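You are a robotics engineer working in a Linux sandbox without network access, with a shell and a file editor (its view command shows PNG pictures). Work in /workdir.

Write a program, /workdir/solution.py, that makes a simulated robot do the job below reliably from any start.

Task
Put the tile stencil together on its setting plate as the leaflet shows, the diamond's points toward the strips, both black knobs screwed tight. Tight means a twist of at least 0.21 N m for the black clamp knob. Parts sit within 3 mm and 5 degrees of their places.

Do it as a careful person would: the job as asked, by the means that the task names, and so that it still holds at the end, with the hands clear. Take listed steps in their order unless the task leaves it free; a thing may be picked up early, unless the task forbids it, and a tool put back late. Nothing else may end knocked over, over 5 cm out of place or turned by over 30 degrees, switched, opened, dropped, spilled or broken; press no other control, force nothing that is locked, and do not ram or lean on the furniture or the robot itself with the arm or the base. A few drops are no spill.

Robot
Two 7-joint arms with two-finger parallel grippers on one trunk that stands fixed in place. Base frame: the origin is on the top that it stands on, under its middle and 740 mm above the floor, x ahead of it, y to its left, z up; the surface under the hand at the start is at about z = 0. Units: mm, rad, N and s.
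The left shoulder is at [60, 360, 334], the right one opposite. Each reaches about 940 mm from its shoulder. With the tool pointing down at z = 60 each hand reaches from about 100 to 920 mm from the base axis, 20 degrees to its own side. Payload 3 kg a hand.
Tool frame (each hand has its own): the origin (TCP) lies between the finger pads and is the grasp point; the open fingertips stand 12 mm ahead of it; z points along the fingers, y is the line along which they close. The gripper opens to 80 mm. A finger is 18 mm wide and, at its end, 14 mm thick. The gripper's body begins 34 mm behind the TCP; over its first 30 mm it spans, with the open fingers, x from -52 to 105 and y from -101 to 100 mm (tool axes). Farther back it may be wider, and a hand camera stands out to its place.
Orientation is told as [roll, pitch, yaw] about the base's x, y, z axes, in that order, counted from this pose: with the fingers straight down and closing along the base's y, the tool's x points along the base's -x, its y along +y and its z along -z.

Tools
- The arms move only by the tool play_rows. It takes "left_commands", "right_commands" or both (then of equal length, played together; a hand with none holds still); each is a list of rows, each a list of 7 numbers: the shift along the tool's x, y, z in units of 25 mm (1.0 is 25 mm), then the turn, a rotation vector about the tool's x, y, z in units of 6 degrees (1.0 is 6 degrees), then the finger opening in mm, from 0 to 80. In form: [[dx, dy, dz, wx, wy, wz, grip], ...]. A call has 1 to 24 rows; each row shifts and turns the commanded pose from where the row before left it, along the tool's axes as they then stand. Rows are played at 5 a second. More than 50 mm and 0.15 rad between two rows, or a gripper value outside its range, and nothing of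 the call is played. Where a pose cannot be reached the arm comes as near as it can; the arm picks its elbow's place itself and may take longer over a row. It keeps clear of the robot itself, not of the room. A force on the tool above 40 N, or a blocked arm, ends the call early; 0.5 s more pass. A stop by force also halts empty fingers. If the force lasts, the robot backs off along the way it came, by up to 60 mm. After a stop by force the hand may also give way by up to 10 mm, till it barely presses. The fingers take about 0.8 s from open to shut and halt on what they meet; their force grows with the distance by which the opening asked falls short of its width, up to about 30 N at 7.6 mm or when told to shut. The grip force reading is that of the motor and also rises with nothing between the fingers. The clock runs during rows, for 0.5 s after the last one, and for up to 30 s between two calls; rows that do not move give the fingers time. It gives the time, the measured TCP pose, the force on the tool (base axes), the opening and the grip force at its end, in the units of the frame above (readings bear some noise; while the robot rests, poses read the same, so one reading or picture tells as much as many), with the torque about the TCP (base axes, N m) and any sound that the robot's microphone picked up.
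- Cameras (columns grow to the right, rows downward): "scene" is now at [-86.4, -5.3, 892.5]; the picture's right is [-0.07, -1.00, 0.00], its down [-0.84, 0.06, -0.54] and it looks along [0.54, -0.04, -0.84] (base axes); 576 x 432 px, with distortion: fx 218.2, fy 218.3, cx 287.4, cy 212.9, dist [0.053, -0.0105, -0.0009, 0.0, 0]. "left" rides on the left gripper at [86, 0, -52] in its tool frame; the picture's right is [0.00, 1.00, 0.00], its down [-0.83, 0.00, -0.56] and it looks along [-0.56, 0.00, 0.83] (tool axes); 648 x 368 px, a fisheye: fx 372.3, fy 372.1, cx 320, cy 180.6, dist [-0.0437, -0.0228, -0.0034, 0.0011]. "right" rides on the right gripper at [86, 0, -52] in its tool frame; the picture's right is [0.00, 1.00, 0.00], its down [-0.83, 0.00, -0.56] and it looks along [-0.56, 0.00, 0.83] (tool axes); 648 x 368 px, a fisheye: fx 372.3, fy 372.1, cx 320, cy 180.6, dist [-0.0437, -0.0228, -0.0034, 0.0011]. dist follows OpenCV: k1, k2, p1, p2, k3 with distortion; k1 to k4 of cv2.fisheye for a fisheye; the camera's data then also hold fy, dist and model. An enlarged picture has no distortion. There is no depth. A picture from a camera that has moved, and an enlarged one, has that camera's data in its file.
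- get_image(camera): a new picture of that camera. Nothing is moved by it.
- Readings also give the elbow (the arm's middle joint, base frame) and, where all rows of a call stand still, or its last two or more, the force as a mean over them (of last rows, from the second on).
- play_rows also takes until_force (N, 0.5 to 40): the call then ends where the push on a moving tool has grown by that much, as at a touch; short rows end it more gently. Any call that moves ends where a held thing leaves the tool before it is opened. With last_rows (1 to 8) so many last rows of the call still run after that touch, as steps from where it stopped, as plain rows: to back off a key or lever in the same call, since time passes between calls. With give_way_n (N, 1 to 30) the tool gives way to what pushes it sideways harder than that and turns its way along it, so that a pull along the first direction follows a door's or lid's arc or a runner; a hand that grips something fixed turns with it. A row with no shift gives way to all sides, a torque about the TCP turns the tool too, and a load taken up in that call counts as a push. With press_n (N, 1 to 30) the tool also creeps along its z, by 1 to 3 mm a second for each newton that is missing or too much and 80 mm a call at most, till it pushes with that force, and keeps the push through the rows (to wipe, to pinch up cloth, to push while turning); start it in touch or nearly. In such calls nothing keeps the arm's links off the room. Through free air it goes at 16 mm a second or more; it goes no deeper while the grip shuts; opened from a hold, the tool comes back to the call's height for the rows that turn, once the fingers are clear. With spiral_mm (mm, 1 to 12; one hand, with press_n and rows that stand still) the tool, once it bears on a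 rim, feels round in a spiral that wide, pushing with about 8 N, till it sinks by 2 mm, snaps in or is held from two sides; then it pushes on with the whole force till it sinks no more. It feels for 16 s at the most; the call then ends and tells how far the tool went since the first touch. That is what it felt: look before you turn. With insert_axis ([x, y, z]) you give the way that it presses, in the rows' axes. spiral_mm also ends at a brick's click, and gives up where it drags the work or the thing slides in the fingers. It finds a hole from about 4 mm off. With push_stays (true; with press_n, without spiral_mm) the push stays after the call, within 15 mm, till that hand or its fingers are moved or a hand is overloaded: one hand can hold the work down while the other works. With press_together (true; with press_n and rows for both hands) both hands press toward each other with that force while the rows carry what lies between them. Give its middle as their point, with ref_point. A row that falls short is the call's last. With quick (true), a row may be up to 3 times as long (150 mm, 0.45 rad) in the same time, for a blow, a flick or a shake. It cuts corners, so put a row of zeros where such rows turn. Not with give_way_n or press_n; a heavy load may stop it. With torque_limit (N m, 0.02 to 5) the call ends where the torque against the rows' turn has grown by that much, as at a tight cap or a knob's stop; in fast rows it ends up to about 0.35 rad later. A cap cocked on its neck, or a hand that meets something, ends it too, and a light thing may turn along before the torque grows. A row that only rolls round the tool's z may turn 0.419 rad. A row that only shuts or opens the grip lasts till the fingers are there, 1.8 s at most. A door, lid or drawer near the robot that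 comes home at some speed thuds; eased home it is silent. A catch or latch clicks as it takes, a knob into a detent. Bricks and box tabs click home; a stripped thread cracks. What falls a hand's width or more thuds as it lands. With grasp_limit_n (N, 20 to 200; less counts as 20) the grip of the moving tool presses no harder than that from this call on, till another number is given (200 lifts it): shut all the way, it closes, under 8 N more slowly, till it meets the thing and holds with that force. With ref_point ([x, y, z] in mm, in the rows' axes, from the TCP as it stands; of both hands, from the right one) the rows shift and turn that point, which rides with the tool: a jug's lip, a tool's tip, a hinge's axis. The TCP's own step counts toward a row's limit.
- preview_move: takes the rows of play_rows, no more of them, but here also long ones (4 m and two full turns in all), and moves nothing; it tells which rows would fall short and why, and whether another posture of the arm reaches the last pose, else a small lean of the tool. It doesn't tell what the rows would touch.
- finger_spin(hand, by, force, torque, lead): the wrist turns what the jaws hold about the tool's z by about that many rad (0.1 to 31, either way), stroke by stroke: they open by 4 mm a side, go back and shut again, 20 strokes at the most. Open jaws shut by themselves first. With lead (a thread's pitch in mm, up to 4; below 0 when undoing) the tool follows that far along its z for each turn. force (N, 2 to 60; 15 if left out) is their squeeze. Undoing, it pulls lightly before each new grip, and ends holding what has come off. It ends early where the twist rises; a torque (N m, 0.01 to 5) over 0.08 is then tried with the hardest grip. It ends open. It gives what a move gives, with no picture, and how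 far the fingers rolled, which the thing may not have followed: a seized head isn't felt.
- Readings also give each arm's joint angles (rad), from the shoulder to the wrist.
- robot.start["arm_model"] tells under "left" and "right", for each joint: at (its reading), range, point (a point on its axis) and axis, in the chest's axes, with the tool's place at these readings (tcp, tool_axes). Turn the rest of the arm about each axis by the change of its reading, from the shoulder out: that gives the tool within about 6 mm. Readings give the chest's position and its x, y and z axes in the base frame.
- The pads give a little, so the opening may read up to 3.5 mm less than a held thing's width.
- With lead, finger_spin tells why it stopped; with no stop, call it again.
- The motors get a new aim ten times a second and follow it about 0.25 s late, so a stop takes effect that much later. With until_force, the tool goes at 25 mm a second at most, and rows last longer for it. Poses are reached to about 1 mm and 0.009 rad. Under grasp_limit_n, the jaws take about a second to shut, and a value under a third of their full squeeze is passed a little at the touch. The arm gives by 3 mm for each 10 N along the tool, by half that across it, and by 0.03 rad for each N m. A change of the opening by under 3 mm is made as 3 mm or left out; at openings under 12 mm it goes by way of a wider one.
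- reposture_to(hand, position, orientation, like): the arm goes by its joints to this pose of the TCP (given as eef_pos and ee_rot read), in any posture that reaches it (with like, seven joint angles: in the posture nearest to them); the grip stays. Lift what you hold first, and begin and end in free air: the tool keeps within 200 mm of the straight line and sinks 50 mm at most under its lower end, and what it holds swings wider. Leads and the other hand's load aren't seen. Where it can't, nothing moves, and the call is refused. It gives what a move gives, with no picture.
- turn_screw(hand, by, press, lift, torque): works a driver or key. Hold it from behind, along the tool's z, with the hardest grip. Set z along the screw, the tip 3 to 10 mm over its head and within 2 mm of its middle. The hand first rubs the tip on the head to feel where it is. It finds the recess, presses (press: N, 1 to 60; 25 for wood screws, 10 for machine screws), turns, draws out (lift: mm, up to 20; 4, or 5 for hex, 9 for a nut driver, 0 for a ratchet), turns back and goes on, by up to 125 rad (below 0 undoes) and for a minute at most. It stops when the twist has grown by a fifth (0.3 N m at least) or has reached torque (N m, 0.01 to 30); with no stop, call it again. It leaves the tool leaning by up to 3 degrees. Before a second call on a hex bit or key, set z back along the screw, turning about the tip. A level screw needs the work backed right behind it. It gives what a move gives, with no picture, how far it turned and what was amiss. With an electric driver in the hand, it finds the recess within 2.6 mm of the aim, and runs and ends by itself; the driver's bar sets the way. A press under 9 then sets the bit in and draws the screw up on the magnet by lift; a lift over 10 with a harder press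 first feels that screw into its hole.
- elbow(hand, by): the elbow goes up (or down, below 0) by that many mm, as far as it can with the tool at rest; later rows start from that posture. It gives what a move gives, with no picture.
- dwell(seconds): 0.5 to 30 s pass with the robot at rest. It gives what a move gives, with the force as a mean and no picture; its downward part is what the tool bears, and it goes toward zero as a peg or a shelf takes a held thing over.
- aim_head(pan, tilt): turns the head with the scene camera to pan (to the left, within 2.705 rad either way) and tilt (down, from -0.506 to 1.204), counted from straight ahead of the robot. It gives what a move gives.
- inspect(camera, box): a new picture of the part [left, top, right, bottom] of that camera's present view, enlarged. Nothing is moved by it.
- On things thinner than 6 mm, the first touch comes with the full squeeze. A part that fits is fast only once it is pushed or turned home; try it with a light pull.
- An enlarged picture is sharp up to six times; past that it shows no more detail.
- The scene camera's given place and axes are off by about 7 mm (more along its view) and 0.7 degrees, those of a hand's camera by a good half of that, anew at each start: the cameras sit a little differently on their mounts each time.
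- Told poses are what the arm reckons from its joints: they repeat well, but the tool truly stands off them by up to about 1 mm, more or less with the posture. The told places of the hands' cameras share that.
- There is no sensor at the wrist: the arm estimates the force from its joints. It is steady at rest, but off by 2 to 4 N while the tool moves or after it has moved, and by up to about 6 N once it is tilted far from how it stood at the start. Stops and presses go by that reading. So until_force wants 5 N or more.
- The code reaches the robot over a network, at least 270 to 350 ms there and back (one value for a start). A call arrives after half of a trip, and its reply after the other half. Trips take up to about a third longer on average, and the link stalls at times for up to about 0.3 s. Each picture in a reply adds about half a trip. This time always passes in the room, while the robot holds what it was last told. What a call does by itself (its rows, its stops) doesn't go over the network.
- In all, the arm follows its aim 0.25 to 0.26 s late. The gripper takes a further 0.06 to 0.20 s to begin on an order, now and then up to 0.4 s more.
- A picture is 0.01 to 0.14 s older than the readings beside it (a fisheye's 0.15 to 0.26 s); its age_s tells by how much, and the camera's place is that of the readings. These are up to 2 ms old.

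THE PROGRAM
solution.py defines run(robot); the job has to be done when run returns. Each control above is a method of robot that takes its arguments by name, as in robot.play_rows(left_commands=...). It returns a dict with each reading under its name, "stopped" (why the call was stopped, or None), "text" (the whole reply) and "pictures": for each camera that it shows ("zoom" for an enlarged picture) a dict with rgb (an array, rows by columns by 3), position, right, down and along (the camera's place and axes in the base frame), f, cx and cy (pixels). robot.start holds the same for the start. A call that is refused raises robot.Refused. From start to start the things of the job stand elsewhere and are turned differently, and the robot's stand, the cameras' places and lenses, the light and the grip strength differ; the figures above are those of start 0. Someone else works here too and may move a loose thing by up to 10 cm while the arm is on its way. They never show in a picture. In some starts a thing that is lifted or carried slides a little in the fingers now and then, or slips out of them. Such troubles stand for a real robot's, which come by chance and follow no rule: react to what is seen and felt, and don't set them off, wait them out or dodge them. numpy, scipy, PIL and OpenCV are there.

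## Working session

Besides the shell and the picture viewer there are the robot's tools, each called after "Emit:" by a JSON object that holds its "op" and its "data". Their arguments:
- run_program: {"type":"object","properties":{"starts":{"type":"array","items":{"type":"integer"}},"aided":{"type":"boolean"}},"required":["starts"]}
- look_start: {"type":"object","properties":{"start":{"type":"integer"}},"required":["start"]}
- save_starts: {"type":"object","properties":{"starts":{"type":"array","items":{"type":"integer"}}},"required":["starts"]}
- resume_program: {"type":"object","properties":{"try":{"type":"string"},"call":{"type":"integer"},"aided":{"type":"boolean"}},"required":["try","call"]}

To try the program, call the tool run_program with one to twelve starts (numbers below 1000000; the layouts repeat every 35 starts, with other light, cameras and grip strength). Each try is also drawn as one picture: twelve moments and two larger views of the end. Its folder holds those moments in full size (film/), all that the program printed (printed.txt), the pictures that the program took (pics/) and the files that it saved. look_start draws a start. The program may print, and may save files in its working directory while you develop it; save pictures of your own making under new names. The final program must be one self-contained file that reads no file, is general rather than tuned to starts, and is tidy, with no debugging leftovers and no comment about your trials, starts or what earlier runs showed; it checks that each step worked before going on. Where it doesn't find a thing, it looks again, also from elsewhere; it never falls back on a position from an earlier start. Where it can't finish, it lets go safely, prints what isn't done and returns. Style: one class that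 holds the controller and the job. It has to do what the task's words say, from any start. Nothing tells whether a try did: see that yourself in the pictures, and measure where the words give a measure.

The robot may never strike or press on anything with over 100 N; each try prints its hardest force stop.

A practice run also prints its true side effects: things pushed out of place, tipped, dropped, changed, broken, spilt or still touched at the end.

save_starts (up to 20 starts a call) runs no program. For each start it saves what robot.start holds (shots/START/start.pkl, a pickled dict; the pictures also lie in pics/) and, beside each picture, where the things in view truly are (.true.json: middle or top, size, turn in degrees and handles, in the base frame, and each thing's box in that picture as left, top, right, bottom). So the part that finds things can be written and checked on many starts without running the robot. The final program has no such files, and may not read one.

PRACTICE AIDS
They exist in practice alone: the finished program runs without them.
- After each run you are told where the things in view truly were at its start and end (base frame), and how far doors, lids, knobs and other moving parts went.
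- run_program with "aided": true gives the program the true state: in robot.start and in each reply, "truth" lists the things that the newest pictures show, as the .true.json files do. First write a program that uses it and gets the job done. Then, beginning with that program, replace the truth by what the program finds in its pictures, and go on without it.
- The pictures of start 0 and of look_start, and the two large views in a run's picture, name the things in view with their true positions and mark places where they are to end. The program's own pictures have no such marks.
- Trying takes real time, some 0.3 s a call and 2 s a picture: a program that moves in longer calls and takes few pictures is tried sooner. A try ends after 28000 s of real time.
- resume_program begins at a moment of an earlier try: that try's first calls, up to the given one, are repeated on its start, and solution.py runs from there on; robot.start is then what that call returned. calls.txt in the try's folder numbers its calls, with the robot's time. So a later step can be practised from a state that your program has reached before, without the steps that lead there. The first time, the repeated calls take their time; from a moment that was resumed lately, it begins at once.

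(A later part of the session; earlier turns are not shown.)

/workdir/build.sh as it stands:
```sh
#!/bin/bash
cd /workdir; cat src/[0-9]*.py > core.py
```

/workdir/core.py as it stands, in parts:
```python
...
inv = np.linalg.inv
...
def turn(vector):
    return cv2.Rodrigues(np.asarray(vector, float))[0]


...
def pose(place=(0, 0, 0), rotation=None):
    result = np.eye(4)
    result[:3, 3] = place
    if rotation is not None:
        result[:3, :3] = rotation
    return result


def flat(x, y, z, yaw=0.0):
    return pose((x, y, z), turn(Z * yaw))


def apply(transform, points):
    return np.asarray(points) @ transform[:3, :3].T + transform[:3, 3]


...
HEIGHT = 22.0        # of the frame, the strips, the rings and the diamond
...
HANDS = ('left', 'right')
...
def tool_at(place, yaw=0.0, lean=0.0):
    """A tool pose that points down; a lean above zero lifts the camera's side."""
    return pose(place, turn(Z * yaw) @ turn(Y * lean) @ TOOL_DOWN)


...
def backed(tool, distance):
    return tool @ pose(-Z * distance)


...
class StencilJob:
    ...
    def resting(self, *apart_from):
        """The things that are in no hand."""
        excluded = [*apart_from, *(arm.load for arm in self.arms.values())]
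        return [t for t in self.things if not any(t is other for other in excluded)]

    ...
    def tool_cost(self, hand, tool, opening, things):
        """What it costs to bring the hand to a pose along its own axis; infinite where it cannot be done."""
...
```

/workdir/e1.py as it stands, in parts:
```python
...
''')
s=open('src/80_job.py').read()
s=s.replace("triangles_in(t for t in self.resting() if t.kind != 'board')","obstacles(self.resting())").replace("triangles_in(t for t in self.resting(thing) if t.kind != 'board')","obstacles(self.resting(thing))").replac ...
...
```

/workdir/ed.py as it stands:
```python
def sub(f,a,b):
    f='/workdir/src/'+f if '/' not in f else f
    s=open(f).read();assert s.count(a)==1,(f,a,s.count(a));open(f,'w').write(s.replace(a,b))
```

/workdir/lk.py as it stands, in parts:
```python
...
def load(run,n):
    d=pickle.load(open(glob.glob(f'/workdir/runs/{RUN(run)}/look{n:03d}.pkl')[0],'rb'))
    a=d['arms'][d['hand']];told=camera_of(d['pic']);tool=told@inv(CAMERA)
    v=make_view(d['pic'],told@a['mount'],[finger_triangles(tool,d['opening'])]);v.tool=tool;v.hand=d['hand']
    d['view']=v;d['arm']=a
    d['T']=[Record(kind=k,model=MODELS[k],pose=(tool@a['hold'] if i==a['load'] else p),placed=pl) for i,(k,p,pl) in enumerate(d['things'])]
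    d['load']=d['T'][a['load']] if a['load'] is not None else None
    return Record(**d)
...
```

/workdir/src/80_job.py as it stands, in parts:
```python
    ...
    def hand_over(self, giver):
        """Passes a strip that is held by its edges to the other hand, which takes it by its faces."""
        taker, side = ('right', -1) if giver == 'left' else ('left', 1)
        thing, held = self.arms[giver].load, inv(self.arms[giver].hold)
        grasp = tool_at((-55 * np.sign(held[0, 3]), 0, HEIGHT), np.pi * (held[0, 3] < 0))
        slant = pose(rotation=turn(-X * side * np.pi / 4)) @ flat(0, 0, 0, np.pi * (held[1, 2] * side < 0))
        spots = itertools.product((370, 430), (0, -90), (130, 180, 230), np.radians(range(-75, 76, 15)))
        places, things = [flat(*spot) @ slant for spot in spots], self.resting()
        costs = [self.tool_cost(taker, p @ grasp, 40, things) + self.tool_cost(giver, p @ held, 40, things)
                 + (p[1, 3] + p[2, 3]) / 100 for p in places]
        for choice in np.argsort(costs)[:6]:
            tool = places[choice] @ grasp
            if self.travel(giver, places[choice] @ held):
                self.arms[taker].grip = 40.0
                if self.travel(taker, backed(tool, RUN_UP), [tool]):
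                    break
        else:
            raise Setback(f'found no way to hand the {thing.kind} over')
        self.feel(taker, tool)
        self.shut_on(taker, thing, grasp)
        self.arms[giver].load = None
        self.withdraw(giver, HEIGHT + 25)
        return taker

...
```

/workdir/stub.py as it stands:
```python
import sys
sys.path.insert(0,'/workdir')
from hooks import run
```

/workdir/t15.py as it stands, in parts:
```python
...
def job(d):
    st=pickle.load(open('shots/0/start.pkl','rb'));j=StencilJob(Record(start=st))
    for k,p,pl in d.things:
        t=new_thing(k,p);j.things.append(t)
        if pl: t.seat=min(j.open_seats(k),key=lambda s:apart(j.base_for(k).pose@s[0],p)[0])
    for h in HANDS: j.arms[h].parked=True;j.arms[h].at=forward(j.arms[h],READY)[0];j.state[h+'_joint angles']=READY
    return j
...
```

```bash
cd /workdir && cat src/50_hand.py src/20_models.py; cat t20.py; cat provoke.py; cat prov.json; cat hooks.py
```

```text
# ---------------------------------------------------------------- the robot

HANDS = ('left', 'right')
CAMERA = pose((86.4, 0, -52), Rotation.from_matrix([[0, -0.827, -0.562], [1, 0, 0], [0, -0.562, 0.827]]).as_matrix())
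PARKED = np.array([-2.35, -0.22, 0, 0.85, 0, 2.0, 0])
FOLDED = np.array([-0.9, -0.7, 0, 1.6, 0, 1.7, 0.1])   # on the way there, close over the arm's own base
READY = np.array([0.2, -0.45, 0, 2.4, 0, 1.19, 0.2])
HAND_BODY = [((-21, 21), (-101, 101), (-110, -34)), ((-52, -21), (-17, 17), (-82, -44)),
             ((70, 92), (-15, 15), (-82, -47)), ((30, 106), (-15, 15), (-95, -60)),
             ((-46, 46), (-46, 46), (-230, -100))]
CUBE = np.array(list(itertools.product((0, 1), repeat=3)))


def finger_boxes(opening):
    boxes = []
    for side in (-1, 1):
        for half, inner, outer, zs in ((9, 0, 14, (-6, 12)), (10, 4, 21, (-15, -6)), (10.5, 10, 26, (-34, -15))):
            boxes.append(((-half, half), sorted(side * (opening / 2 + np.array([inner, outer]))), zs))
    return boxes


def hand_boxes(opening):
    return np.array(HAND_BODY + finger_boxes(opening), float)


def box_corners(boxes):
    return (boxes[:, None, :, 0] + CUBE * (boxes[:, None, :, 1] - boxes[:, None, :, 0])).reshape(-1, 3)


def finger_triangles(tool, opening):
    faces = np.array([face for box in finger_boxes(opening) for face in block(*box)])
    return apply(tool, np.r_[faces[:, :3], faces[:, [0, 2, 3]]])


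def box_distance(points, boxes):
    """From the nearest of the points to the nearest of the boxes; below zero inside."""
    middle, half = (np.float32(side).T[..., None] for side in (boxes.mean(2), np.ptp(boxes, axis=2) / 2))
    beyond = np.abs(np.ascontiguousarray(points.T, np.float32)[:, None] - middle) - half
    deepest = beyond.max(0).min()
    return deepest if deepest < 0 else np.sqrt((np.maximum(beyond, 0) ** 2).sum(0).min())


def tool_at(place, yaw=0.0, lean=0.0):
    """A tool pose that points down; a lean above zero lifts the camera's side."""
    return pose(place, turn(Z * yaw) @ turn(Y * lean) @ TOOL_DOWN)


def aimed(arm, spot, yaw, lean, distance):
    """The tool pose whose camera looks at a spot. Its yaw counts from the arm's heading."""
    heading = np.angle(complex(*(spot[:2] - arm.points[0, :2])))
    tool = tool_at((0, 0, 0), heading + yaw * arm.axes[0, 2], lean)
    tool[:3, 3] = spot - apply(tool @ CAMERA, Z * distance)
    return tool


def most_varied(tools, count):
    """A few of the poses that differ as much as possible, in their given order."""
    chosen = []
    for _ in tools[:count]:
        gaps = [min((np.dot(apart(tool, tools[i]), (0.005, 1)) for i in chosen), default=0) for tool in tools]
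        chosen.append(np.argmax(gaps))
    return [tools[i] for i in sorted(chosen)]


def backed(tool, distance):
    return tool @ pose(-Z * distance)


def stops_along(start, path, stride, swing=0.14):
    """The poses of a path from its start on, with more of them put in to keep the steps short."""
    stops = [start]
    for goal in path:
        distance, angle = apart(start, goal)
        count = int(max(1, np.ceil(distance / stride), np.ceil(angle / swing)))
        stops += [blend(start, goal, (i + 1) / count) for i in range(count)]
        start = goal
    return stops


def rows_through(stops, grip):
    steps = [inv(a) @ b for a, b in zip(stops, stops[1:])]
    return [[*(step[:3, 3] / 25).tolist(), *(turn_of(step) / np.radians(6)).tolist(), float(grip)] for step in steps]


def forward(arm, joints):
    """The tool's pose, the joints' axes and a point on each axis."""
    chain, axes, points = np.eye(4), [], []
    for axis, point, angle in zip(arm.axes, arm.points, joints - arm.zero):
        axes.append(chain[:3, :3] @ axis)
        points.append(chain[:3, :3] @ point + chain[:3, 3])
        rotation = turn(axis * angle)
        chain = chain @ pose(point - rotation @ point, rotation)
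    return chain @ arm.tool, np.array(axes), np.array(points)


def solve(arm, goal, joints):
    """Joint angles near the given ones that reach a pose with the elbow up, or None."""
    low, high = arm.limits.T + np.array([[1], [-1]]) * (0.1, 0.1, 0.1, 0.025, 0.1, 0.06, 0.12)
    for attempt in range(25):
        tool, axes, points = forward(arm, joints)
        miss = np.r_[(goal[:3, 3] - tool[:3, 3]) / 300, cv2.Rodrigues(goal[:3, :3] @ tool[:3, :3].T)[0].ravel()]
        if attempt > 1 and np.abs(miss).max() < 2e-3:
            return joints
        jacobian = np.r_[np.cross(axes, tool[:3, 3] - points).T / 300, axes.T]
        drift = -joints * (0, 0, 0.4, 0, 0, 0, 0) * (attempt < 5)
        step = drift + jacobian.T @ np.linalg.solve(jacobian @ jacobian.T + 5e-4 * np.eye(6), miss - jacobian @ drift)
        joints = np.clip(joints + step * min(1, 0.5 / (np.abs(step).max() + 1e-9)), low, high)
    return None


def posture(arm, goal):
    """Joint angles that reach a pose, found without regard to where the arm is now, or None."""
    heading = np.angle(complex(*(goal[:2, 3] - 200 * goal[:2, 2] - arm.points[0, :2])))
    seed = np.array([heading * arm.axes[0, 2], 0.2, 0, 2.1, 0, 0.85, 0])
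    tool, axes, _ = forward(arm, seed)
    change = tool[:3, :3].T @ goal[:3, :3]
    roll = np.arctan2(change[1, 0] - change[0, 1], change[0, 0] + change[1, 1]) * np.sign(axes[6] @ tool[:3, 2])
    middle = arm.limits[6].mean()
    seed[6] = (roll - middle + np.pi) % (2 * np.pi) - np.pi + middle
    return solve(arm, goal, np.clip(seed, *arm.limits.T))


# ---------------------------------------------------------------- how the parts are held and where they go

def seats(xy, z, yaws):
    return [[flat(x, y, z, yaw) for yaw in np.radians(yaws)] for x, y in xy]


TABLE = (380, 50, 0), (310, 570)   # the middle and the half-size of the part of the table that is searched
WRIST_ROOM = 670.0                 # the wrist goes no farther ahead or aside than this, for the walls
STRADDLE = 18.0                    # the fingers open this much wider than a part
RUN_UP = 45.0                      # the hand comes this far along its own axis to a grasp
FINGERTIP = 12.0
EMPTY = 1.2                        # shut fingers that read less than this hold nothing
STEEP = 2.2                        # the least angle between the tool's z and the vertical at a grasp
TWIST = 0.35                       # N m on a knob, well over the 0.21 that counts as tight
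ROUND = range(0, 360, 15)
FRAME_HOLDS = [((0, y, 16), (0, 0, 0), 0) for y in (-73, 73)]
STRIP_HOLDS = [((0, 0, 14), (-4, 0, 7.5), 0), ((50, 0, 18.5), (0, 0, 7.5), 1.5), ((-50, 0, 18.5), (0, 0, 7.5), 1.5)]
RING_HOLDS = [((0, 0, 17.5), (0, 0, 7.5), 0), ((0, 0, 11), (0, 0, 3), 2)]
DIAMOND_HOLDS = RING_HOLDS + [((0, 0, 13), (0, 0, 16), 3), ((0, 0, 16), (-12, 0, 12), 4), ((0, 0, 16), (12, 0, 12), 4)]
KNOB_HOLDS = [((0, 0, 13.5), (0, 0, 6), 0), ((0, 0, 15), (0, 0, 8.5), 1), ((0, 0, 10.5), (0, 0, 7), 1.5),
              ((0, 0, 12), (5, 0, 8), 2), ((0, 0, 12), (-5, 0, 8), 2)]
CELL_RESTS = {0: 0, 15: 1, 30: 2.5, 90: 8}

# The leaflet's steps, in order.
# width: across the pads. yaws: the turns of the hand, in degrees, in which the part can be held.
# holds: a point of the part, the point between the pads that goes there, and a cost.
# rests: the tilts, in degrees, at which it may be put down, and their costs.
# seats: for each part of the kind, its equivalent poses on the plate or in the frame.
# entry: its height over the seat at the first touch. release: the greatest height at which it may be let go.
# slack: how far short of the height of release it may stop when it has found its seat.
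PARTS = {
    'frame': Record(width=4, yaws=(0, 180), holds=FRAME_HOLDS, rests={0: 0},
                    seats=seats([(0, 0)], PLATE_TOP, range(0, 360, 90)), entry=8, release=0, slack=4.5),
    'brass strip': Record(width=3, yaws=(0, 180), holds=STRIP_HOLDS, rests={0: 0},
                          seats=seats([(0, STRIP_AT), (0, -STRIP_AT)], 0, (0, 180)), entry=HEIGHT, release=7, slack=5),
    'copper strip': Record(width=3, yaws=(0, 180), holds=STRIP_HOLDS, rests={0: 0},
                           seats=seats([(STRIP_AT, 0), (-STRIP_AT, 0)], 0, (90, 270)), entry=HEIGHT, release=4, slack=4),
    'ring': Record(width=44, yaws=ROUND, holds=RING_HOLDS, rests=CELL_RESTS,
                   seats=seats(itertools.product((CELL_AT, -CELL_AT), repeat=2), 0, ROUND),
                   entry=HEIGHT, release=17, slack=3),
    'diamond': Record(width=31, yaws=range(0, 360, 90), holds=DIAMOND_HOLDS, rests=CELL_RESTS,
                      seats=seats([(0, 0)], 0, range(45, 360, 90)), entry=HEIGHT, release=17, slack=3),
    'handle': Record(width=28, yaws=range(0, 360, 30), holds=[((0, 0, 35), (0, 0, 3), 0)], rests={0: 0, 15: 1, 90: 8},
                     seats=seats([(0, 0)], HEIGHT, (0, 180)), entry=STUD_TOP - HEIGHT, release=0, slack=6),
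    'knob': Record(width=27.5, yaws=ROUND, holds=KNOB_HOLDS, rests={0: 0, 15: 1, 90: 8, 105: 9, 180: 16},
                   seats=seats([(STUD_AT, 0), (-STUD_AT, 0)], HEIGHT + BAR, ROUND),
                   entry=STUD_TOP - HEIGHT - BAR, release=0, slack=10)}


def proper_grasps(thing):
    """The ways to hold a part by the faces meant for it: the tool's pose in the part's axes, and a cost."""
    part = PARTS[thing.kind]
    leans = np.arange(-172.5, 181, 7.5) if len(part.rests) > 1 else np.arange(-45, 46, 7.5)
    for (spot, pad, cost), yaw, lean in itertools.product(part.holds, np.radians(part.yaws), leans):
        cost += min(abs(lean), 45) / 30 + 2 * (lean % 15 > 0) + (abs(np.cos(yaw)) if thing.kind == 'handle' else 0)
        yield tool_at(spot, yaw, np.radians(lean)) @ pose(-np.array(pad)), cost


def makeshift_grasps(thing):
    """Other ways to pick a part up: a strip by pinching it low down, a small part however it lies."""
    if 'strip' in thing.kind:
        foot = centre_of(thing) - Z * (np.abs(thing.pose[2, 1:3]) @ (1.5, HEIGHT / 2))
        leans = np.arange(-0.75, 0.8, 0.125)
        for x, rise, yaw, lean in itertools.product(np.linspace(-66, 66, 13), (1.2, -2, 4), (0, np.pi), leans):
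            corner = tool_at(foot + x * thing.pose[:3, 0] + Z * rise, yaw_of(thing.pose) + yaw, lean)
            cost = abs(lean) * (8 + abs(x) / 4) + abs(abs(x) - 50) / 8 + 2 * (x * np.cos(yaw) > 0) + 2 * rise
            if foot[2] + rise < centre_of(thing)[2] + 0.5:
                yield inv(thing.pose) @ corner @ pose((9 * np.sign(lean), 0, -FINGERTIP)), cost
    elif thing.model.radius < 30:
        leans = np.radians((0, 15, 25, 32, 38, 45, 51))
        for rise, aside, yaw, lean in itertools.product((2, 5, 8), (0, -6, 6), np.radians(ROUND), {*leans, *-leans}):
            tool = tool_at(centre_of(thing) + Z * rise, yaw, lean) @ pose((aside, 0, -8))
            yield inv(thing.pose) @ tool, rise / 3 + abs(aside) / 2


def width_in(kind, grasp):
    """The width of a part between the pads."""
    if kind in ('frame', 'handle'):
        return PARTS[kind].width
    return np.ptp(MODELS[kind].corners @ grasp[:3, 1])


def by_edges(kind, grasp):
    return 'strip' in kind and abs(grasp[1, 1]) < 0.99


def can_seat(kind, grasp):
    """A knob has to lie on the tool's axis to be turned. The end of a strip has to be in the camera's sight."""
    if kind == 'knob':
        return grasp[2, 2] < -0.998 and norm(grasp[:2, 3]) < 1.8
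    if 'strip' in kind:
        return abs(grasp[0, 3]) < 18 and grasp[2, 2] < 0 and not by_edges(kind, grasp)
    return abs(grasp[2, 1]) < 0.15 and width_in(kind, grasp) < PARTS[kind].width + 4


def lookouts(arm, thing, tool=None):
    """Poses from which a hand sees a part, first those near the tool's pose. A strip has to be seen from its side."""
    centre, upright_strip = centre_of(thing), 'strip' in thing.kind and abs(thing.pose[2, 2]) > 0.88
    poses = []
    if tool is not None and upright_strip:
        poses = [tool @ pose(apply(inv(tool), centre) - (-35, side, 125)) for side in (70, -70)]
    elif tool is not None:
        poses = [backed(tool, 75)]
    for lean, yaw in itertools.product((0, -0.3, 0.5), (0, 0.8, -0.8, 1.6, -1.6, -2.4, 3.1)):
        poses.append(aimed(arm, centre, yaw, lean, 170 + thing.model.radius / 2))
    for lookout in poses:
        sight = unit(apply(inv(thing.pose) @ lookout, CAMERA[:3, 3]) - thing.model.centre)
        if not upright_strip or abs(sight[1]) > 0.3:
            yield lookout


def canonical(kind, place):
    """Of the poses that look alike, the one that is nearest to upright and has a level y axis."""
    if kind in ('ring', 'diamond') and place[2, 2] < 0:
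        place = place @ OVERTURNED
    if kind in ('ring', 'knob'):
        place = place @ flat(0, 0, 0, np.arctan2(place[2, 1], place[2, 0]))
    if 'strip' in kind and tilt_of(place) < 0.3:
        place = place @ pose(rotation=turn(-X * np.arcsin(place[2, 1])))
    return place


def corner_misses(model, place, home):
    """How far the corners of a part stand from where they are at home, in the axes of home."""
    return apply(inv(home) @ place, model.corners) - model.corners


# ---------------------------------------------------------------- the kit

HEIGHT = 22.0        # of the frame, the strips, the rings and the diamond
PLATE_TOP = 6.0
STRIP_AT = 24.0      # from the stencil's middle to a strip
CELL_AT = 48.25      # from the stencil's middle to a corner cell
STUD_AT = 88.0
STUD_TOP = 38.0
BAR = 4.0            # thickness of the handle's bar
KNOB_TOP = 19.0
BOARD_TOP = 12.0
OVERTURNED = pose(Z * HEIGHT, turn(X * np.pi))


def notches(level, floor):
    """The outline of two chamfered notches in an edge at z = level, from -x to +x."""
    lead = level + 1.25 * np.sign(floor - level)
    shape = [(-3.1, level), (-1.9, lead), (-1.9, floor), (1.9, floor), (1.9, lead), (3.1, level)]
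    return [(x + side * STRIP_AT, z) for side in (-1, 1) for x, z in shape]


def strip_faces(tab, lower, upper):
    end = [(69.3, 0), (70.5, 1.2), (70.5, tab), (75, tab), (75, HEIGHT)]
    return wall(lower + end + upper[::-1] + [(-x, z) for x, z in end[::-1]], -1.5, 1.5)


def frame_pieces():
    pieces = []
    for side in (0, np.pi):
        for yaw, half, floor in ((side, 75, 14.7), (side + np.pi / 2, 71, 6.7)):
            outline = [(half, HEIGHT), (half, 0), (-half, 0), (-half, HEIGHT)] + notches(HEIGHT, floor)
            pieces.append(('brass', wall(outline, 71, 75, yaw)))
        sign = np.cos(side)
        pieces.append(('brass', block((75 * sign, 98 * sign), (-9.9, 9.9), (15.5, HEIGHT))))
        stud = [(0, HEIGHT), (3, HEIGHT), (3, STUD_TOP - 1.5), (2, STUD_TOP), (0, STUD_TOP)]
        pieces.append(('white', lathe(stud, 16, STUD_AT * sign)))
    return pieces


def plate_pieces():
    pieces = [('white', block((-105, 105), (-105, 105), (0, PLATE_TOP)))]
    lug = [(76, PLATE_TOP), (87, PLATE_TOP), (87, 14), (78.2, 14), (76, 11.5)]
    for quarter, at in itertools.product(range(4), (-56.1, 56.1)):
        pieces.append(('white', wall(lug, at - 9, at + 9, quarter * np.pi / 2)))
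    return pieces


def handle_pieces():
    pieces = [('brass', block((-98, 98), (-9.85, 9.85), (0.2, BAR)))]
    grip = [(0, BAR), (9, BAR), (9, 16), (14, 24.5), (14, 45), (10, 50), (0, 50)]
    pieces.append(('brass', lathe(grip, 20)))
    for side in (-1, 1):
        pieces.append(('black', lathe([(0, BAR - 0.1), (3.6, BAR - 0.1), (3.6, BAR + 0.01), (0, BAR + 0.01)], 16, side * STUD_AT)))
    return pieces


def tube(outer, inner, low, high, sides, phase=0.0):
    return lathe([(inner, low), (outer, low), (outer, high), (inner, high)], sides, phase=phase)


MODELS = {
    'board': mesh(('board', block((-165, 165), (-420, 420), (0, BOARD_TOP))), spacing=5.0),
    'leaflet': mesh(('white', wall([(0, 0), (1, 0), (154, 265), (153, 265)], -210, 210)), spacing=5.0),
    'holder': mesh(*[('brass', block((x - 8, x + 8), (y - 3, y + 3), (0, 7))) for x in (-50, 50) for y in (-5, 5)]),
    'plate': mesh(*plate_pieces()),
    'frame': mesh(*frame_pieces()),
    'brass strip': mesh(('brass', strip_faces(7.0, [], notches(HEIGHT, 10.7))), spacing=2.0, least=4),
    'copper strip': mesh(('copper', strip_faces(15.0, notches(0, 11.3), [])), spacing=2.0, least=4),
    'ring': mesh(('brass', tube(22, 19.35, 0, HEIGHT, 32)), spacing=1.5),
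    'diamond': mesh(('copper', tube(15.5 * 2 ** 0.5, 12.55 * 2 ** 0.5, 0, HEIGHT, 4, np.pi / 4)), spacing=1.5),
    'handle': mesh(*handle_pieces(), spacing=1.5),
    'knob': mesh(('black', tube(14, 3.4, 8, KNOB_TOP, 12)), ('brass', tube(8, 3.4, 0, 8, 16)), spacing=1.0),
}
from t15 import *
from hooks import D
d=load('19:55',29);j=job(d);things=j.resting()
for giver in HANDS:
  for x,yaw,sy in itertools.product((55,-55),(0,np.pi),(1,-1)):
    P=flat(400,0,13.5)@pose(rotation=turn(X*sy*np.pi/2));held=inv(P)@tool_at(apply(P,(x,0,11))+Z*11,yaw)
    taker, side = ('right', -1) if giver == 'left' else ('left', 1)
    grasp = tool_at((-55 * np.sign(held[0, 3]), 0, HEIGHT), np.pi * (held[0, 3] < 0))
    slant = pose(rotation=turn(-X * side * np.pi / 4)) @ flat(0, 0, 0, np.pi * (held[1, 2] * side < 0))
    out=[]
    for hand,g in ((giver,held),(taker,grasp)):
        out.append(''.join('#' if j.tool_cost(hand,flat(370,-60,140,a)@slant@g,40,things)<np.inf else '.' for a in np.radians(range(-120,121,15))))
    print(giver,x,round(yaw),sy,out,'cam',round(held[0,0]),round(grasp[0,0]))
# dev only: emulated slips. CONF: kind -> list of carries (by index) that slip, or a probability
import os,re,numpy as np,core as K,json
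CONF=json.load(open('/workdir/prov.json'))
def install(robot):
    import hooks
    start=int(re.search(r'start(\d+)',os.getcwd()).group(1));rng=np.random.default_rng(start+CONF.get('seed',0))
    S=K.StencilJob;play,take,next_step=S.play,S.take,S.next_step;st=dict(left=None,n={})
    def take2(self,plan):
        k=plan.thing.kind;i=st['n'][k]=st['n'].get(k,-1)+1;c=CONF.get(k,0)
        hit=(i in c) if isinstance(c,list) else rng.random()<c
        st['left']=int(rng.integers(*CONF.get('rows',(2,40)))) if hit else None
        return take(self,plan)
    def play2(self,hand,path,stride=40.0,rest=0,**o):
        arm=self.arms[hand]
        if st['left'] is not None and arm.load and path and not o:
            stops=K.stops_along(arm.at,path,stride)[1:]
            if len(stops)>=st['left']:
                n=st['left'];st['left']=None
                if not play(self,hand,stops[:n],stride): return False
                hooks.log('## PROVOKED slip',arm.load.kind,hooks.D(arm.at@arm.hold))
                w=self.state[hand+'_opening']
                self.state=self.robot.play_rows(**{hand+'_commands':[[0]*6+[min(80,w+8)]]*4})
                self.state=dict(self.robot.play_rows(**{hand+'_commands':[[0]*7]*4}),stopped='the held thing left the tool')
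                arm.at=self.told_pose(hand);return False
            st['left']-=len(stops)
        return play(self,hand,path,stride,rest,**o)
    def next2(self):
        s=next_step(self)
        return None if s and s[0]==CONF.get('stop') else s
    S.take,S.play,S.next_step=take2,play2,next2
{"frame":0.3,"brass strip":0.4,"copper strip":0.4,"ring":0.2,"diamond":0.3,"handle":0.35,"knob":0.3,"rows":[3,22]}
# dev only: logs what the job does to log.txt and keeps its pictures with the world state
import core as K, numpy as np, pickle, time, functools, traceback, copy, os
from core import *
np.set_printoptions(suppress=True,linewidth=200,precision=2)
LOG=None;DEPTH=[0];JOB=[None];N=[0]
def log(*a):
    global LOG
    if LOG is None: LOG=open('log.txt','a')
    c=JOB[0].state['clock'] if JOB[0] is not None and hasattr(JOB[0],'state') else 0
    print(f'{c:6.1f}','  '*DEPTH[0]+' '.join(str(x) for x in a),file=LOG,flush=True)
def D(T): return f'({T[0,3]:.1f},{T[1,3]:.1f},{T[2,3]:.1f} y{np.degrees(yaw_of(T)):.1f} t{np.degrees(tilt_of(T)):.1f})'
def short(x):
    if isinstance(x,np.ndarray) and x.shape==(4,4): return D(x)
    if isinstance(x,Record):
        if hasattr(x,'model'): return x.kind+D(x.pose)
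        if hasattr(x,'grasp'): return f'plan[{x.hand} {short(x.thing)} tool{D(x.tool)} grasp{D(x.grasp)}]'
        if hasattr(x,'score'): return f'score {x.score:.2f} '+(D(x.pose) if x.pose is not None else '')
        if hasattr(x,'there'): return f'there {x.there} h{x.height:.1f} tw{np.degrees(x.twist):.1f}'
        if hasattr(x,'rgb'): return f'view{getattr(x,"n","")}'
        return 'R'
    if isinstance(x,(list,tuple)): return '['+(','.join(short(y) for y in x) if len(x)<3 else f'{len(x)}..'+short(x[-1]))+']'
    if isinstance(x,float): return f'{x:.2f}'
    return str(x)
def wrap(name,after=None,enter=False,quiet=False):
    f=getattr(K.StencilJob,name,None)
    if f is None: return
    @functools.wraps(f)
    def g(self,*a,**k):
        JOB[0]=self;ALL.clear();t=time.process_time();args=' '.join(short(x) for x in a)
        if enter: log(name,args);DEPTH[0]+=1
        try: r=f(self,*a,**k)
        except Exception as e:
            if enter: DEPTH[0]-=1
            log(name,'RAISED',repr(e));raise
        if enter: DEPTH[0]-=1
        t=time.process_time()-t
        x=after(self,r,*a) if after else ''
        if quiet: return r
        if not enter or r is not None or x: log('=' if enter else '',name,'' if enter else args,'->',short(r),x or '',f'[{t:.1f}s]' if t>1 else '')
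        return r
    setattr(K.StencilJob,name,g)
class Spy:
    def __init__(s,r): s._r=r;s.start=r.start;s.Refused=r.Refused;s.calls=0;s.pic=None;s.truth=None
    def __getattr__(s,n):
        f=getattr(s._r,n)
        def g(**k):
            s.calls+=1
            try: r=f(**k)
            except s.Refused as e: log('#',s.calls,n,'REFUSED',e);raise
            if r.get('pictures'): s.pic=r['pictures'];s.truth=r.get('truth')
            if n=='preview_move' and 'every row' not in r['text']: log('#',s.calls,'preview',r['text'][:170])
            elif r.get('stopped') or n=='finger_spin': log('#',s.calls,n,str(r.get('stopped'))[:110],'|',r['text'].split('clock')[0][:500].replace('\n',' ') if n=='finger_spin' else '',[(k,v) for k,v in r.items() if not k.startswith(('left_','right_','chest','head')) and k not in('text','pictures','clock','stopped','truth')] if n=='finger_spin' else '')
            elif r.get('sound') or 'sound' in r['text']: log('#',s.calls,n,[l for l in r['text'].split('\n') if 'sound' in l])
            return r
        return g
def snapshot(j): return dict(things=[(t.kind,t.pose.copy(),t.seat is not None) for t in j.things],arms={h:dict(mount=a.mount,hold=a.hold,first_hold=a.first_hold,load=next((i for i,t in enumerate(j.things) if t is a.load),None),grip=a.grip,parked=a.parked,at=a.at) for h,a in j.arms.items()},scene_fix=j.scene_fix)
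def after_look(j,v,hand):
    N[0]+=1;v.n=N[0]
    pickle.dump(dict(snapshot(j),hand=hand,pic=j.robot.pic[hand],opening=j.state[hand+'_opening'],truth=j.robot.truth,call=j.robot.calls),open(f'look{N[0]:03d}.pkl','wb'))
    return f'call {j.robot.calls} tool{D(v.tool)} q{j.joints(hand)} F{j.state[hand+"_ft_force"]}'
def install():
    for n in ('find_bench','examine','approach','take','put_down','insert','screw','install','hand_over','press_home','search','survey','tighten','confirm','review','line_up','drag_clear','skim'): wrap(n,enter=True)
    wrap('calibrate',lambda j,r,h:f'mount {j.arms[h].mount[:3,3]} {turn_of(j.arms[h].mount)*1000} plate {D(j.thing("plate").pose)}',True)
    wrap('take_stock',lambda j,r,v:'; '.join(short(t) for t in j.things))
    wrap('look',after_look)
    wrap('travel');wrap('observe',lambda j,r,t,*a:short(t));wrap('sightings',lambda j,r,t,*a:short(r[0])+f' sh{r[0].share:.2f}');wrap('locate',lambda j,r,t,*a:short(t)+TW[0]+truth_of(j,t),True);wrap('feel',lambda j,r,h,*a:f'at{D(j.arms[h].at)} F{j.state[h+"_ft_force"]}');wrap('set_grip');wrap('reposture',quiet=True);wrap('feel_round',lambda j,r,h,*a:j.state['text'].split('clock')[0][:300]);wrap('gauge_strip',lambda j,r,h:f'hold{D(j.arms[h].hold)} {LAST[0]}');wrap('measure_in_seat',lambda j,r,*a:'scores '+' '.join(f'{x.score:.2f}' for x in ALL)+f' sh{r.share:.2f}')
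    wrap('measure_hold',lambda j,r,h,v:f'hold{D(j.arms[h].hold)} world{D(j.arms[h].load.pose)} {LAST[0]}')
    wrap('measure_base',lambda j,r,b,*a:short(b)+' '+LAST[0])
    m=K.measure
    def measure(*a,**k):
        r=m(*a,**k);ALL.append(r);b=max(ALL,key=lambda r:r.score);LAST[0]=f'n{len(ALL)} met {b.met:.2f} col {b.colour:.2f} sh {b.share:.2f}';return r
    K.measure=measure
    m2=K.measure_twice
    def measure_twice(*a):
        r=m2(*a);log('measure_twice',short(r));return r
    K.measure_twice=measure_twice
NAME={'setting plate':'plate','stencil frame':'frame','brass ring':'ring','copper diamond':'diamond','stencil handle':'handle','black clamp knob':'knob'}
TW=['']
def truth_of(j,t):
    tr=[x for x in j.robot.truth or [] if NAME.get(x['name'],x['name'])==t.kind]
    if not tr: return ''
    x=min(tr,key=lambda x:norm(x['centre']-centre_of(t)));return f" TRUE err {norm(x['centre']-centre_of(t)):.1f} y{x['yaw']:.0f} t{x['tilt']}"
LAST=[''];ALL=[]
def run(robot):
    install();t=time.process_time()
    try:
        import provoke;provoke.install(robot);K.run(Spy(robot))
    except Exception: log(traceback.format_exc());print(traceback.format_exc()[-400:])
    log('cpu',time.process_time()-t)
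```

```bash
cd /workdir && python3 - <<'E'
from ed import sub
sub('80_job.py',"np.radians(range(-75, 76, 15)))","np.radians(range(-120, 121, 15)))")
sub('80_job.py',"""                 + (p[1, 3] + p[2, 3]) / 100 for p in places]""","""                 + (p[1, 3] + p[2, 3] + side * (p @ (held - grasp))[1] @ (0, 0, -200, 1)) / 100 for p in places]""")
E
./build.sh; cp stub.py solution.py; export OMP_NUM_THREADS=1 OPENBLAS_NUM_THREADS=1; cat > t21.py <<'E'
from t15 import *
from hooks import D
import time
d=load('19:55',29);j=job(d);things=j.resting();self=j
for giver in HANDS:
  for x,yaw,sy in itertools.product((55,-55),(0,np.pi),(1,-1)):
    t=time.time()
    P=flat(400,0,13.5)@pose(rotation=turn(X*sy*np.pi/2));held=inv(P)@tool_at(apply(P,(x,0,11))+Z*11,yaw)
    taker, side = ('right', -1) if giver == 'left' else ('left', 1)
    grasp = tool_at((-55 * np.sign(held[0, 3]), 0, HEIGHT), np.pi * (held[0, 3] < 0))
    slant = pose(rotation=turn(-X * side * np.pi / 4)) @ flat(0, 0, 0, np.pi * (held[1, 2] * side < 0))
    spots = list(itertools.product((370, 430), (0, -90), (130, 180, 230), np.radians(range(-120, 121, 15))))
    places= [flat(*spot) @ slant for spot in spots]
    costs = [self.tool_cost(taker, p @ grasp, 40, things) + self.tool_cost(giver, p @ held, 40, things)
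                 + (p[1, 3] + p[2, 3] + side * (p @ (held - grasp))[1] @ (0, 0, -200, 1)) / 100 for p in places]
    i=np.argsort(costs)[0];p=places[i]
    print(giver,x,round(yaw),sy,np.isfinite(costs).sum(),round(costs[i],1),spots[i][:3],round(np.degrees(spots[i][3])),'wrists',backed(p@held,200)[:3,3].round(),backed(p@grasp,200)[:3,3].round(),round(time.time()-t,1))
E
timeout 500 python3 t21.py
```

```text
left 55 0 1 132 -1.5 (430, -90, 130) 0 wrists [485.  51. 287.] [ 375. -247.  287.] 1.1
left 55 0 -1 42 2.6 (370, 0, 130) -90 wrists [511.  55. 287.] [213. -55. 287.] 1.6
left 55 3 1 80 -1.0 (370, -90, 130) 60 wrists [275.  28. 287.] [ 478. -216.  287.] 1.4
left 55 3 -1 62 -0.1 (370, -90, 130) -75 wrists [492.  -0. 287.] [ 233. -184.  287.] 1.4
left -55 0 1 62 -0.1 (370, -90, 130) -75 wrists [492.  -0. 287.] [ 233. -184.  287.] 1.4
left -55 0 -1 80 -1.0 (370, -90, 130) 60 wrists [275.  28. 287.] [ 478. -216.  287.] 1.3
left -55 3 1 42 2.6 (370, 0, 130) -90 wrists [511.  55. 287.] [213. -55. 287.] 1.6
left -55 3 -1 132 -1.5 (430, -90, 130) 0 wrists [485.  51. 287.] [ 375. -247.  287.] 1.1
right 55 0 1 42 1.1 (370, -90, 130) 75 wrists [ 492. -180.  287.] [233.   4. 287.] 1.4
right 55 0 -1 133 -1.8 (370, -90, 130) -30 wrists [ 347. -240.  287.] [401.  73. 287.] 1.1
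right 55 3 1 75 -0.9 (370, -90, 130) 60 wrists [ 465. -208.  287.] [262.  36. 287.] 1.3
right 55 3 -1 65 -0.1 (370, -90, 130) -75 wrists [ 248. -180.  287.] [507.   4. 287.] 1.3
right -55 0 1 65 -0.1 (370, -90, 130) -75 wrists [ 248. -180.  287.] [507.   4. 287.] 1.3
right -55 0 -1 75 -0.9 (370, -90, 130) 60 wrists [ 465. -208.  287.] [262.  36. 287.] 1.3
right -55 3 1 133 -1.8 (370, -90, 130) -30 wrists [ 347. -240.  287.] [401.  73. 287.] 1.1
right -55 3 -1 42 1.1 (370, -90, 130) 75 wrists [ 492. -180.  287.] [233.   4. 287.] 1.6
```

Emit:
{"op": "run_program", "data": {"starts": [53,56,54,70,72,73], "aided": true}}

```text
start 53: the program ran to its end; ended at 1515 s after 642 calls; force stops 0; side effects: none; picture: runs/020_start53/film.png
truly, at the start (base frame, mm): setting plate middle [353.0, 81.0, 19.0], turned -27.0 degrees; stencil frame middle [446.0, -335.0, 31.0], turned 98.0 degrees; brass strip middle [248.0, 315.0, 23.0], turned -90.0 degrees; copper strip middle [303.0, 315.0, 23.0], turned -90.0 degrees; brass strip middle [413.0, 315.0, 23.0], turned -90.0 degrees; copper strip middle [358.0, 315.0, 23.0], turned -90.0 degrees; brass ring middle [254.0, -130.0, 23.0], turned -174.0 degrees; brass ring middle [142.0, -83.0, 11.0], turned 161.0 degrees; brass ring middle [165.0, -163.0, 11.0], turned -123.0 degrees; brass ring middle [303.0, -201.0, 23.0], turned -92.0 degrees; copper diamond middle [174.0, -274.0, 18.0], turned -43.0 degrees; stencil handle middle [546.0, 375.0, 34.0], turned -171.0 degrees; black clamp knob middle [306.0, -368.0, 22.0], turned 42.0 degrees; black clamp knob middle [226.0, -340.0, 22.0], turned -40.0 degrees; stencil leaflet middle [635.0, 50.0, 133.0], turned -90.0 degrees; stencil ware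 board middle [353.0, 50.0, 10.0], turned -90.0 degrees
truly, at the end (base frame, mm): setting plate middle [353.0, 81.0, 19.0], turned -27.0 degrees; stencil frame middle [353.0, 81.0, 37.0], turned -117.0 degrees; brass strip middle [374.0, 70.0, 29.0], turned -117.0 degrees; copper strip middle [342.0, 60.0, 29.0], turned 153.0 degrees; brass strip middle [331.0, 92.0, 29.0], turned -117.0 degrees; copper strip middle [363.0, 103.0, 29.0], turned -27.0 degrees; brass ring middle [331.0, 146.0, 29.0], turned 147.0 degrees; brass ring middle [418.0, 102.0, 29.0], turned 179.0 degrees; brass ring middle [374.0, 16.0, 29.0], turned 62.0 degrees; brass ring middle [288.0, 59.0, 29.0], turned -99.0 degrees; copper diamond middle [353.0, 80.0, 29.0], turned -71.0 degrees; stencil handle middle [352.0, 81.0, 65.0], turned 63.0 degrees; black clamp knob middle [393.0, 159.0, 53.0], turned -130.0 degrees; black clamp knob middle [312.0, 3.0, 53.0], turned 85.0 degrees
Setback: the right arm did not get through: the held thing left the tool
Setback: the right arm did not get through: the held thing left the tool
Setback: the brass strip is not where it was
Setback: the brass strip is not where it was
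Setback: the brass strip is not where it was
Setback: the brass strip is not where it was
Setback: the brass strip is not where it was
Setback: the left arm did not get through: the held thing left the tool
Setback: the left arm did not get through: the held thing left the tool

start 56: the program ran to its end; ended at 1400 s after 583 calls; force stops 0; side effects: none; picture: runs/020_start56/film.png
truly, at the start (base frame, mm): setting plate middle [353.0, 50.0, 19.0], turned -90.0 degrees; stencil frame middle [428.0, -215.0, 31.0], turned -90.0 degrees; brass strip middle [248.0, 315.0, 23.0], turned -90.0 degrees; copper strip middle [303.0, 315.0, 23.0], turned -90.0 degrees; brass strip middle [413.0, 315.0, 23.0], turned -90.0 degrees; copper strip middle [358.0, 315.0, 23.0], turned -90.0 degrees; brass ring middle [303.0, -120.0, 23.0], turned -90.0 degrees; brass ring middle [303.0, -192.0, 23.0], turned -90.0 degrees; brass ring middle [231.0, -120.0, 23.0], turned -90.0 degrees; brass ring middle [166.0, -118.0, 11.0], turned -124.0 degrees; copper diamond middle [285.0, -307.0, 23.0], turned -6.0 degrees; stencil handle middle [548.0, 330.0, 34.0], turned -170.0 degrees; black clamp knob middle [169.0, -241.0, 10.0], turned 30.0 degrees; black clamp knob middle [221.0, -229.0, 22.0], turned 143.0 degrees; stencil leaflet middle [637.0, 23.0, 133.0], turned -89.0 degrees; stencil ware board middle [353.0, 50.0, 10.0], turned -90.0 degrees
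truly, at the end (base frame, mm): setting plate middle [353.0, 50.0, 19.0], turned -90.0 degrees; stencil frame middle [353.0, 50.0, 37.0], turned -90.0 degrees; brass strip middle [377.0, 50.0, 29.0], turned -90.0 degrees; copper strip middle [353.0, 74.0, 29.0], turned -180.0 degrees; brass strip middle [329.0, 50.0, 29.0], turned -90.0 degrees; copper strip middle [353.0, 26.0, 29.0], turned 0.0 degrees; brass ring middle [304.0, 98.0, 29.0], turned 124.0 degrees; brass ring middle [401.0, 98.0, 29.0], turned -107.0 degrees; brass ring middle [304.0, 2.0, 29.0], turned -139.0 degrees; brass ring middle [401.0, 2.0, 29.0], turned -180.0 degrees; copper diamond middle [353.0, 50.0, 29.0], turned -135.0 degrees; stencil handle middle [352.0, 50.0, 65.0], turned 90.0 degrees; black clamp knob middle [353.0, -38.0, 53.0], turned -98.0 degrees; black clamp knob middle [352.0, 138.0, 53.0], turned -62.0 degrees
Setback: the right arm did not get through: the held thing left the tool
Setback: the right arm did not get through: the held thing left the tool
Setback: the right arm did not get through: the held thing left the tool
Setback: the right arm did not get through: the held thing left the tool
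Setback: the left arm did not get through: the held thing left the tool
Setback: the left arm did not get through: None
Setback: the left arm did not get through: None
Setback: the left arm did not get through: None

start 54: the program ran to its end; ended at 1361 s after 613 calls; force stops 0; side effects: none; picture: runs/020_start54/film.png
truly, at the start (base frame, mm): setting plate middle [379.0, 158.0, 19.0], turned -15.0 degrees; stencil frame middle [444.0, -178.0, 31.0], turned -178.0 degrees; brass strip middle [248.0, 415.0, 23.0], turned -90.0 degrees; copper strip middle [303.0, 415.0, 23.0], turned -90.0 degrees; brass strip middle [413.0, 415.0, 23.0], turned -90.0 degrees; copper strip middle [358.0, 415.0, 23.0], turned -90.0 degrees; brass ring middle [303.0, -20.0, 23.0], turned -90.0 degrees; brass ring middle [303.0, -92.0, 23.0], turned -90.0 degrees; brass ring middle [202.0, 33.0, 23.0], turned -81.0 degrees; brass ring middle [166.0, -53.0, 17.0], turned 48.0 degrees; copper diamond middle [160.0, -129.0, 11.0], turned 121.0 degrees; stencil handle middle [548.0, 460.0, 33.0], turned 51.0 degrees; black clamp knob middle [234.0, -238.0, 22.0], turned 78.0 degrees; black clamp knob middle [159.0, -255.0, 10.0], turned -153.0 degrees; stencil leaflet middle [638.0, 145.0, 133.0], turned -89.0 degrees; stencil ware board middle [353.0, 150.0, 10.0], turned -90.0 degrees
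truly, at the end (base frame, mm): setting plate middle [379.0, 158.0, 19.0], turned -15.0 degrees; stencil frame middle [379.0, 158.0, 37.0], turned -105.0 degrees; brass strip middle [402.0, 152.0, 29.0], turned 75.0 degrees; copper strip middle [372.0, 135.0, 29.0], turned 165.0 degrees; brass strip middle [355.0, 164.0, 29.0], turned -105.0 degrees; copper strip middle [385.0, 181.0, 29.0], turned -15.0 degrees; brass ring middle [438.0, 192.0, 29.0], turned -104.0 degrees; brass ring middle [345.0, 217.0, 29.0], turned -160.0 degrees; brass ring middle [320.0, 125.0, 29.0], turned -149.0 degrees; brass ring middle [413.0, 99.0, 29.0], turned 16.0 degrees; copper diamond middle [379.0, 158.0, 29.0], turned -150.0 degrees; stencil handle middle [379.0, 158.0, 65.0], turned 75.0 degrees; black clamp knob middle [402.0, 243.0, 53.0], turned 159.0 degrees; black clamp knob middle [356.0, 73.0, 53.0], turned -46.0 degrees
Setback: the right arm did not get through: the held thing left the tool
Setback: the right arm did not get through: the held thing left the tool
Setback: the left arm did not get through: the held thing left the tool
Setback: the left arm did not get through: the held thing left the tool
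Setback: the right arm did not get through: the held thing left the tool
Setback: the left arm did not get through: the held thing left the tool

start 70: the program ran to its end; ended at 1801 s after 821 calls; force stops 0; side effects: none; picture: runs/020_start70/film.png
truly, at the start (base frame, mm): setting plate middle [385.0, 156.0, 19.0], turned -10.0 degrees; stencil frame middle [460.0, -216.0, 30.0], turned -12.0 degrees; brass strip middle [248.0, 415.0, 23.0], turned -90.0 degrees; copper strip middle [303.0, 415.0, 23.0], turned -90.0 degrees; brass strip middle [413.0, 415.0, 23.0], turned -90.0 degrees; copper strip middle [358.0, 415.0, 23.0], turned -90.0 degrees; brass ring middle [239.0, -85.0, 23.0], turned -23.0 degrees; brass ring middle [303.0, -92.0, 23.0], turned -90.0 degrees; brass ring middle [249.0, -20.0, 23.0], turned -94.0 degrees; brass ring middle [159.0, -33.0, 11.0], turned 54.0 degrees; copper diamond middle [165.0, -142.0, 17.0], turned 44.0 degrees; stencil handle middle [559.0, 431.0, 33.0], turned 18.0 degrees; black clamp knob middle [184.0, -279.0, 11.0], turned -112.0 degrees; black clamp knob middle [242.0, -170.0, 22.0], turned -172.0 degrees; stencil leaflet middle [639.0, 156.0, 133.0], turned -92.0 degrees; stencil ware board middle [353.0, 150.0, 10.0], turned -90.0 degrees
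truly, at the end (base frame, mm): setting plate middle [385.0, 156.0, 19.0], turned -10.0 degrees; stencil frame middle [385.0, 156.0, 37.0], turned 80.0 degrees; brass strip middle [408.0, 152.0, 29.0], turned 80.0 degrees; copper strip middle [381.0, 133.0, 29.0], turned -10.0 degrees; brass strip middle [361.0, 161.0, 29.0], turned 80.0 degrees; copper strip middle [389.0, 180.0, 29.0], turned -10.0 degrees; brass ring middle [424.0, 101.0, 29.0], turned -81.0 degrees; brass ring middle [346.0, 213.0, 29.0], turned 110.0 degrees; brass ring middle [441.0, 196.0, 29.0], turned -120.0 degrees; brass ring middle [330.0, 117.0, 29.0], turned 34.0 degrees; copper diamond middle [385.0, 156.0, 29.0], turned 35.0 degrees; stencil handle middle [385.0, 156.0, 65.0], turned 80.0 degrees; black clamp knob middle [369.0, 70.0, 53.0], turned 136.0 degrees; black clamp knob middle [401.0, 243.0, 53.0], turned 177.0 degrees
Setback: the left arm did not get through: the held thing left the tool
Setback: the left arm did not get through: the held thing left the tool
Setback: the left arm did not get through: the held thing left the tool
Setback: the left arm did not get through: the held thing left the tool
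Setback: the left arm did not get through: the held thing left the tool
Setback: the left arm did not get through: the held thing left the tool
Setback: the left arm did not get through: the held thing left the tool
Setback: the left arm did not get through: the held thing left the tool
Setback: the right arm did not get through: the held thing left the tool
Setback: the right arm did not get through: the held thing left the tool
Setback: the right arm did not get through: the held thing left the tool
Setback: the right arm did not get through: the held thing left the tool
Setback: the left arm did not get through: the held thing left the tool
Setback: the left arm did not get through: the held thing left the tool
Setback: the left arm did not get through: the held thing left the tool

start 72: the program ran to its end; ended at 1377 s after 595 calls; force stops 0; side effects: none; picture: runs/020_start72/film.png
truly, at the start (base frame, mm): setting plate middle [353.0, 100.0, 19.0], turned -90.0 degrees; stencil frame middle [437.0, -283.0, 31.0], turned -88.0 degrees; brass strip middle [248.0, 365.0, 23.0], turned -90.0 degrees; copper strip middle [303.0, 365.0, 23.0], turned -90.0 degrees; brass strip middle [413.0, 365.0, 23.0], turned -90.0 degrees; copper strip middle [358.0, 365.0, 23.0], turned -90.0 degrees; brass ring middle [303.0, -70.0, 23.0], turned -90.0 degrees; brass ring middle [164.0, -121.0, 11.0], turned 65.0 degrees; brass ring middle [131.0, -44.0, 11.0], turned -59.0 degrees; brass ring middle [252.0, -165.0, 23.0], turned 77.0 degrees; copper diamond middle [265.0, -314.0, 23.0], turned -3.0 degrees; stencil handle middle [478.0, 365.0, 37.0], turned -90.0 degrees; black clamp knob middle [309.0, -126.0, 22.0], turned -178.0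 degrees; black clamp knob middle [142.0, -212.0, 10.0], turned 21.0 degrees; stencil leaflet middle [637.0, 116.0, 133.0], turned -89.0 degrees; stencil ware board middle [353.0, 100.0, 10.0], turned -90.0 degrees
truly, at the end (base frame, mm): setting plate middle [353.0, 100.0, 19.0], turned -90.0 degrees; stencil frame middle [353.0, 100.0, 37.0], turned -91.0 degrees; brass strip middle [329.0, 101.0, 29.0], turned -90.0 degrees; copper strip middle [353.0, 125.0, 29.0], turned 180.0 degrees; brass strip middle [377.0, 100.0, 29.0], turned -90.0 degrees; copper strip middle [353.0, 76.0, 29.0], turned 0.0 degrees; brass ring middle [401.0, 52.0, 29.0], turned -65.0 degrees; brass ring middle [304.0, 149.0, 29.0], turned 62.0 degrees; brass ring middle [304.0, 53.0, 29.0], turned 166.0 degrees; brass ring middle [401.0, 149.0, 29.0], turned 40.0 degrees; copper diamond middle [352.0, 100.0, 29.0], turned 133.0 degrees; stencil handle middle [353.0, 100.0, 65.0], turned -91.0 degrees; black clamp knob middle [352.0, 12.0, 53.0], turned 163.0 degrees; black clamp knob middle [354.0, 188.0, 53.0], turned 119.0 degrees
Setback: the right arm did not get through: the held thing left the tool
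Setback: the right arm did not get through: the held thing left the tool
Setback: the left arm did not get through: the held thing left the tool
Setback: the right arm did not get through: the held thing left the tool
Setback: the right arm did not get through: the held thing left the tool
Setback: the left arm did not get through: the held thing left the tool

start 73: the program ran to its end; ended at 1638 s after 720 calls; force stops 0; side effects: none; picture: runs/020_start73/film.png
truly, at the start (base frame, mm): setting plate middle [353.0, 100.0, 19.0], turned -90.0 degrees; stencil frame middle [386.0, -319.0, 31.0], turned 97.0 degrees; brass strip middle [248.0, 365.0, 23.0], turned -90.0 degrees; copper strip middle [303.0, 365.0, 23.0], turned -90.0 degrees; brass strip middle [413.0, 365.0, 23.0], turned -90.0 degrees; copper strip middle [358.0, 365.0, 23.0], turned -90.0 degrees; brass ring middle [271.0, -49.0, 23.0], turned -146.0 degrees; brass ring middle [303.0, -142.0, 23.0], turned -90.0 degrees; brass ring middle [196.0, -41.0, 23.0], turned 173.0 degrees; brass ring middle [217.0, -149.0, 23.0], turned -47.0 degrees; copper diamond middle [249.0, -243.0, 23.0], turned 122.0 degrees; stencil handle middle [513.0, 441.0, 37.0], turned -92.0 degrees; black clamp knob middle [141.0, -239.0, 10.0], turned 94.0 degrees; black clamp knob middle [212.0, -304.0, 22.0], turned -123.0 degrees; stencil leaflet middle [643.0, 115.0, 133.0], turned -89.0 degrees; stencil ware board middle [353.0, 100.0, 10.0], turned -90.0 degrees
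truly, at the end (base frame, mm): setting plate middle [353.0, 100.0, 19.0], turned -90.0 degrees; stencil frame middle [353.0, 100.0, 37.0], turned 89.0 degrees; brass strip middle [329.0, 100.0, 29.0], turned -91.0 degrees; copper strip middle [353.0, 76.0, 29.0], turned -1.0 degrees; brass strip middle [377.0, 100.0, 29.0], turned -91.0 degrees; copper strip middle [353.0, 124.0, 29.0], turned 0.0 degrees; brass ring middle [401.0, 52.0, 29.0], turned -18.0 degrees; brass ring middle [401.0, 149.0, 29.0], turned -93.0 degrees; brass ring middle [304.0, 52.0, 29.0], turned 44.0 degrees; brass ring middle [304.0, 148.0, 29.0], turned -78.0 degrees; copper diamond middle [353.0, 100.0, 29.0], turned 45.0 degrees; stencil handle middle [353.0, 100.0, 65.0], turned 89.0 degrees; black clamp knob middle [354.0, 188.0, 53.0], turned 173.0 degrees; black clamp knob middle [352.0, 12.0, 53.0], turned -6.0 degrees
Setback: the right arm did not get through: the held thing left the tool
Setback: the right arm did not get through: the held thing left the tool
Setback: the right arm did not get through: the held thing left the tool
Setback: the right arm did not get through: the held thing left the tool
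Setback: the right arm did not get through: the held thing left the tool
Setback: the right arm did not get through: the held thing left the tool
Setback: the right arm did not get through: the held thing left the tool
Setback: the right arm did not get through: the held thing left the tool
Setback: the right arm did not get through: the held thing left the tool
Setback: the right arm did not get through: the held thing left the tool
Setback: the left arm did not get through: the held thing left the tool
Setback: the left arm did not get through: the held thing left the tool
```

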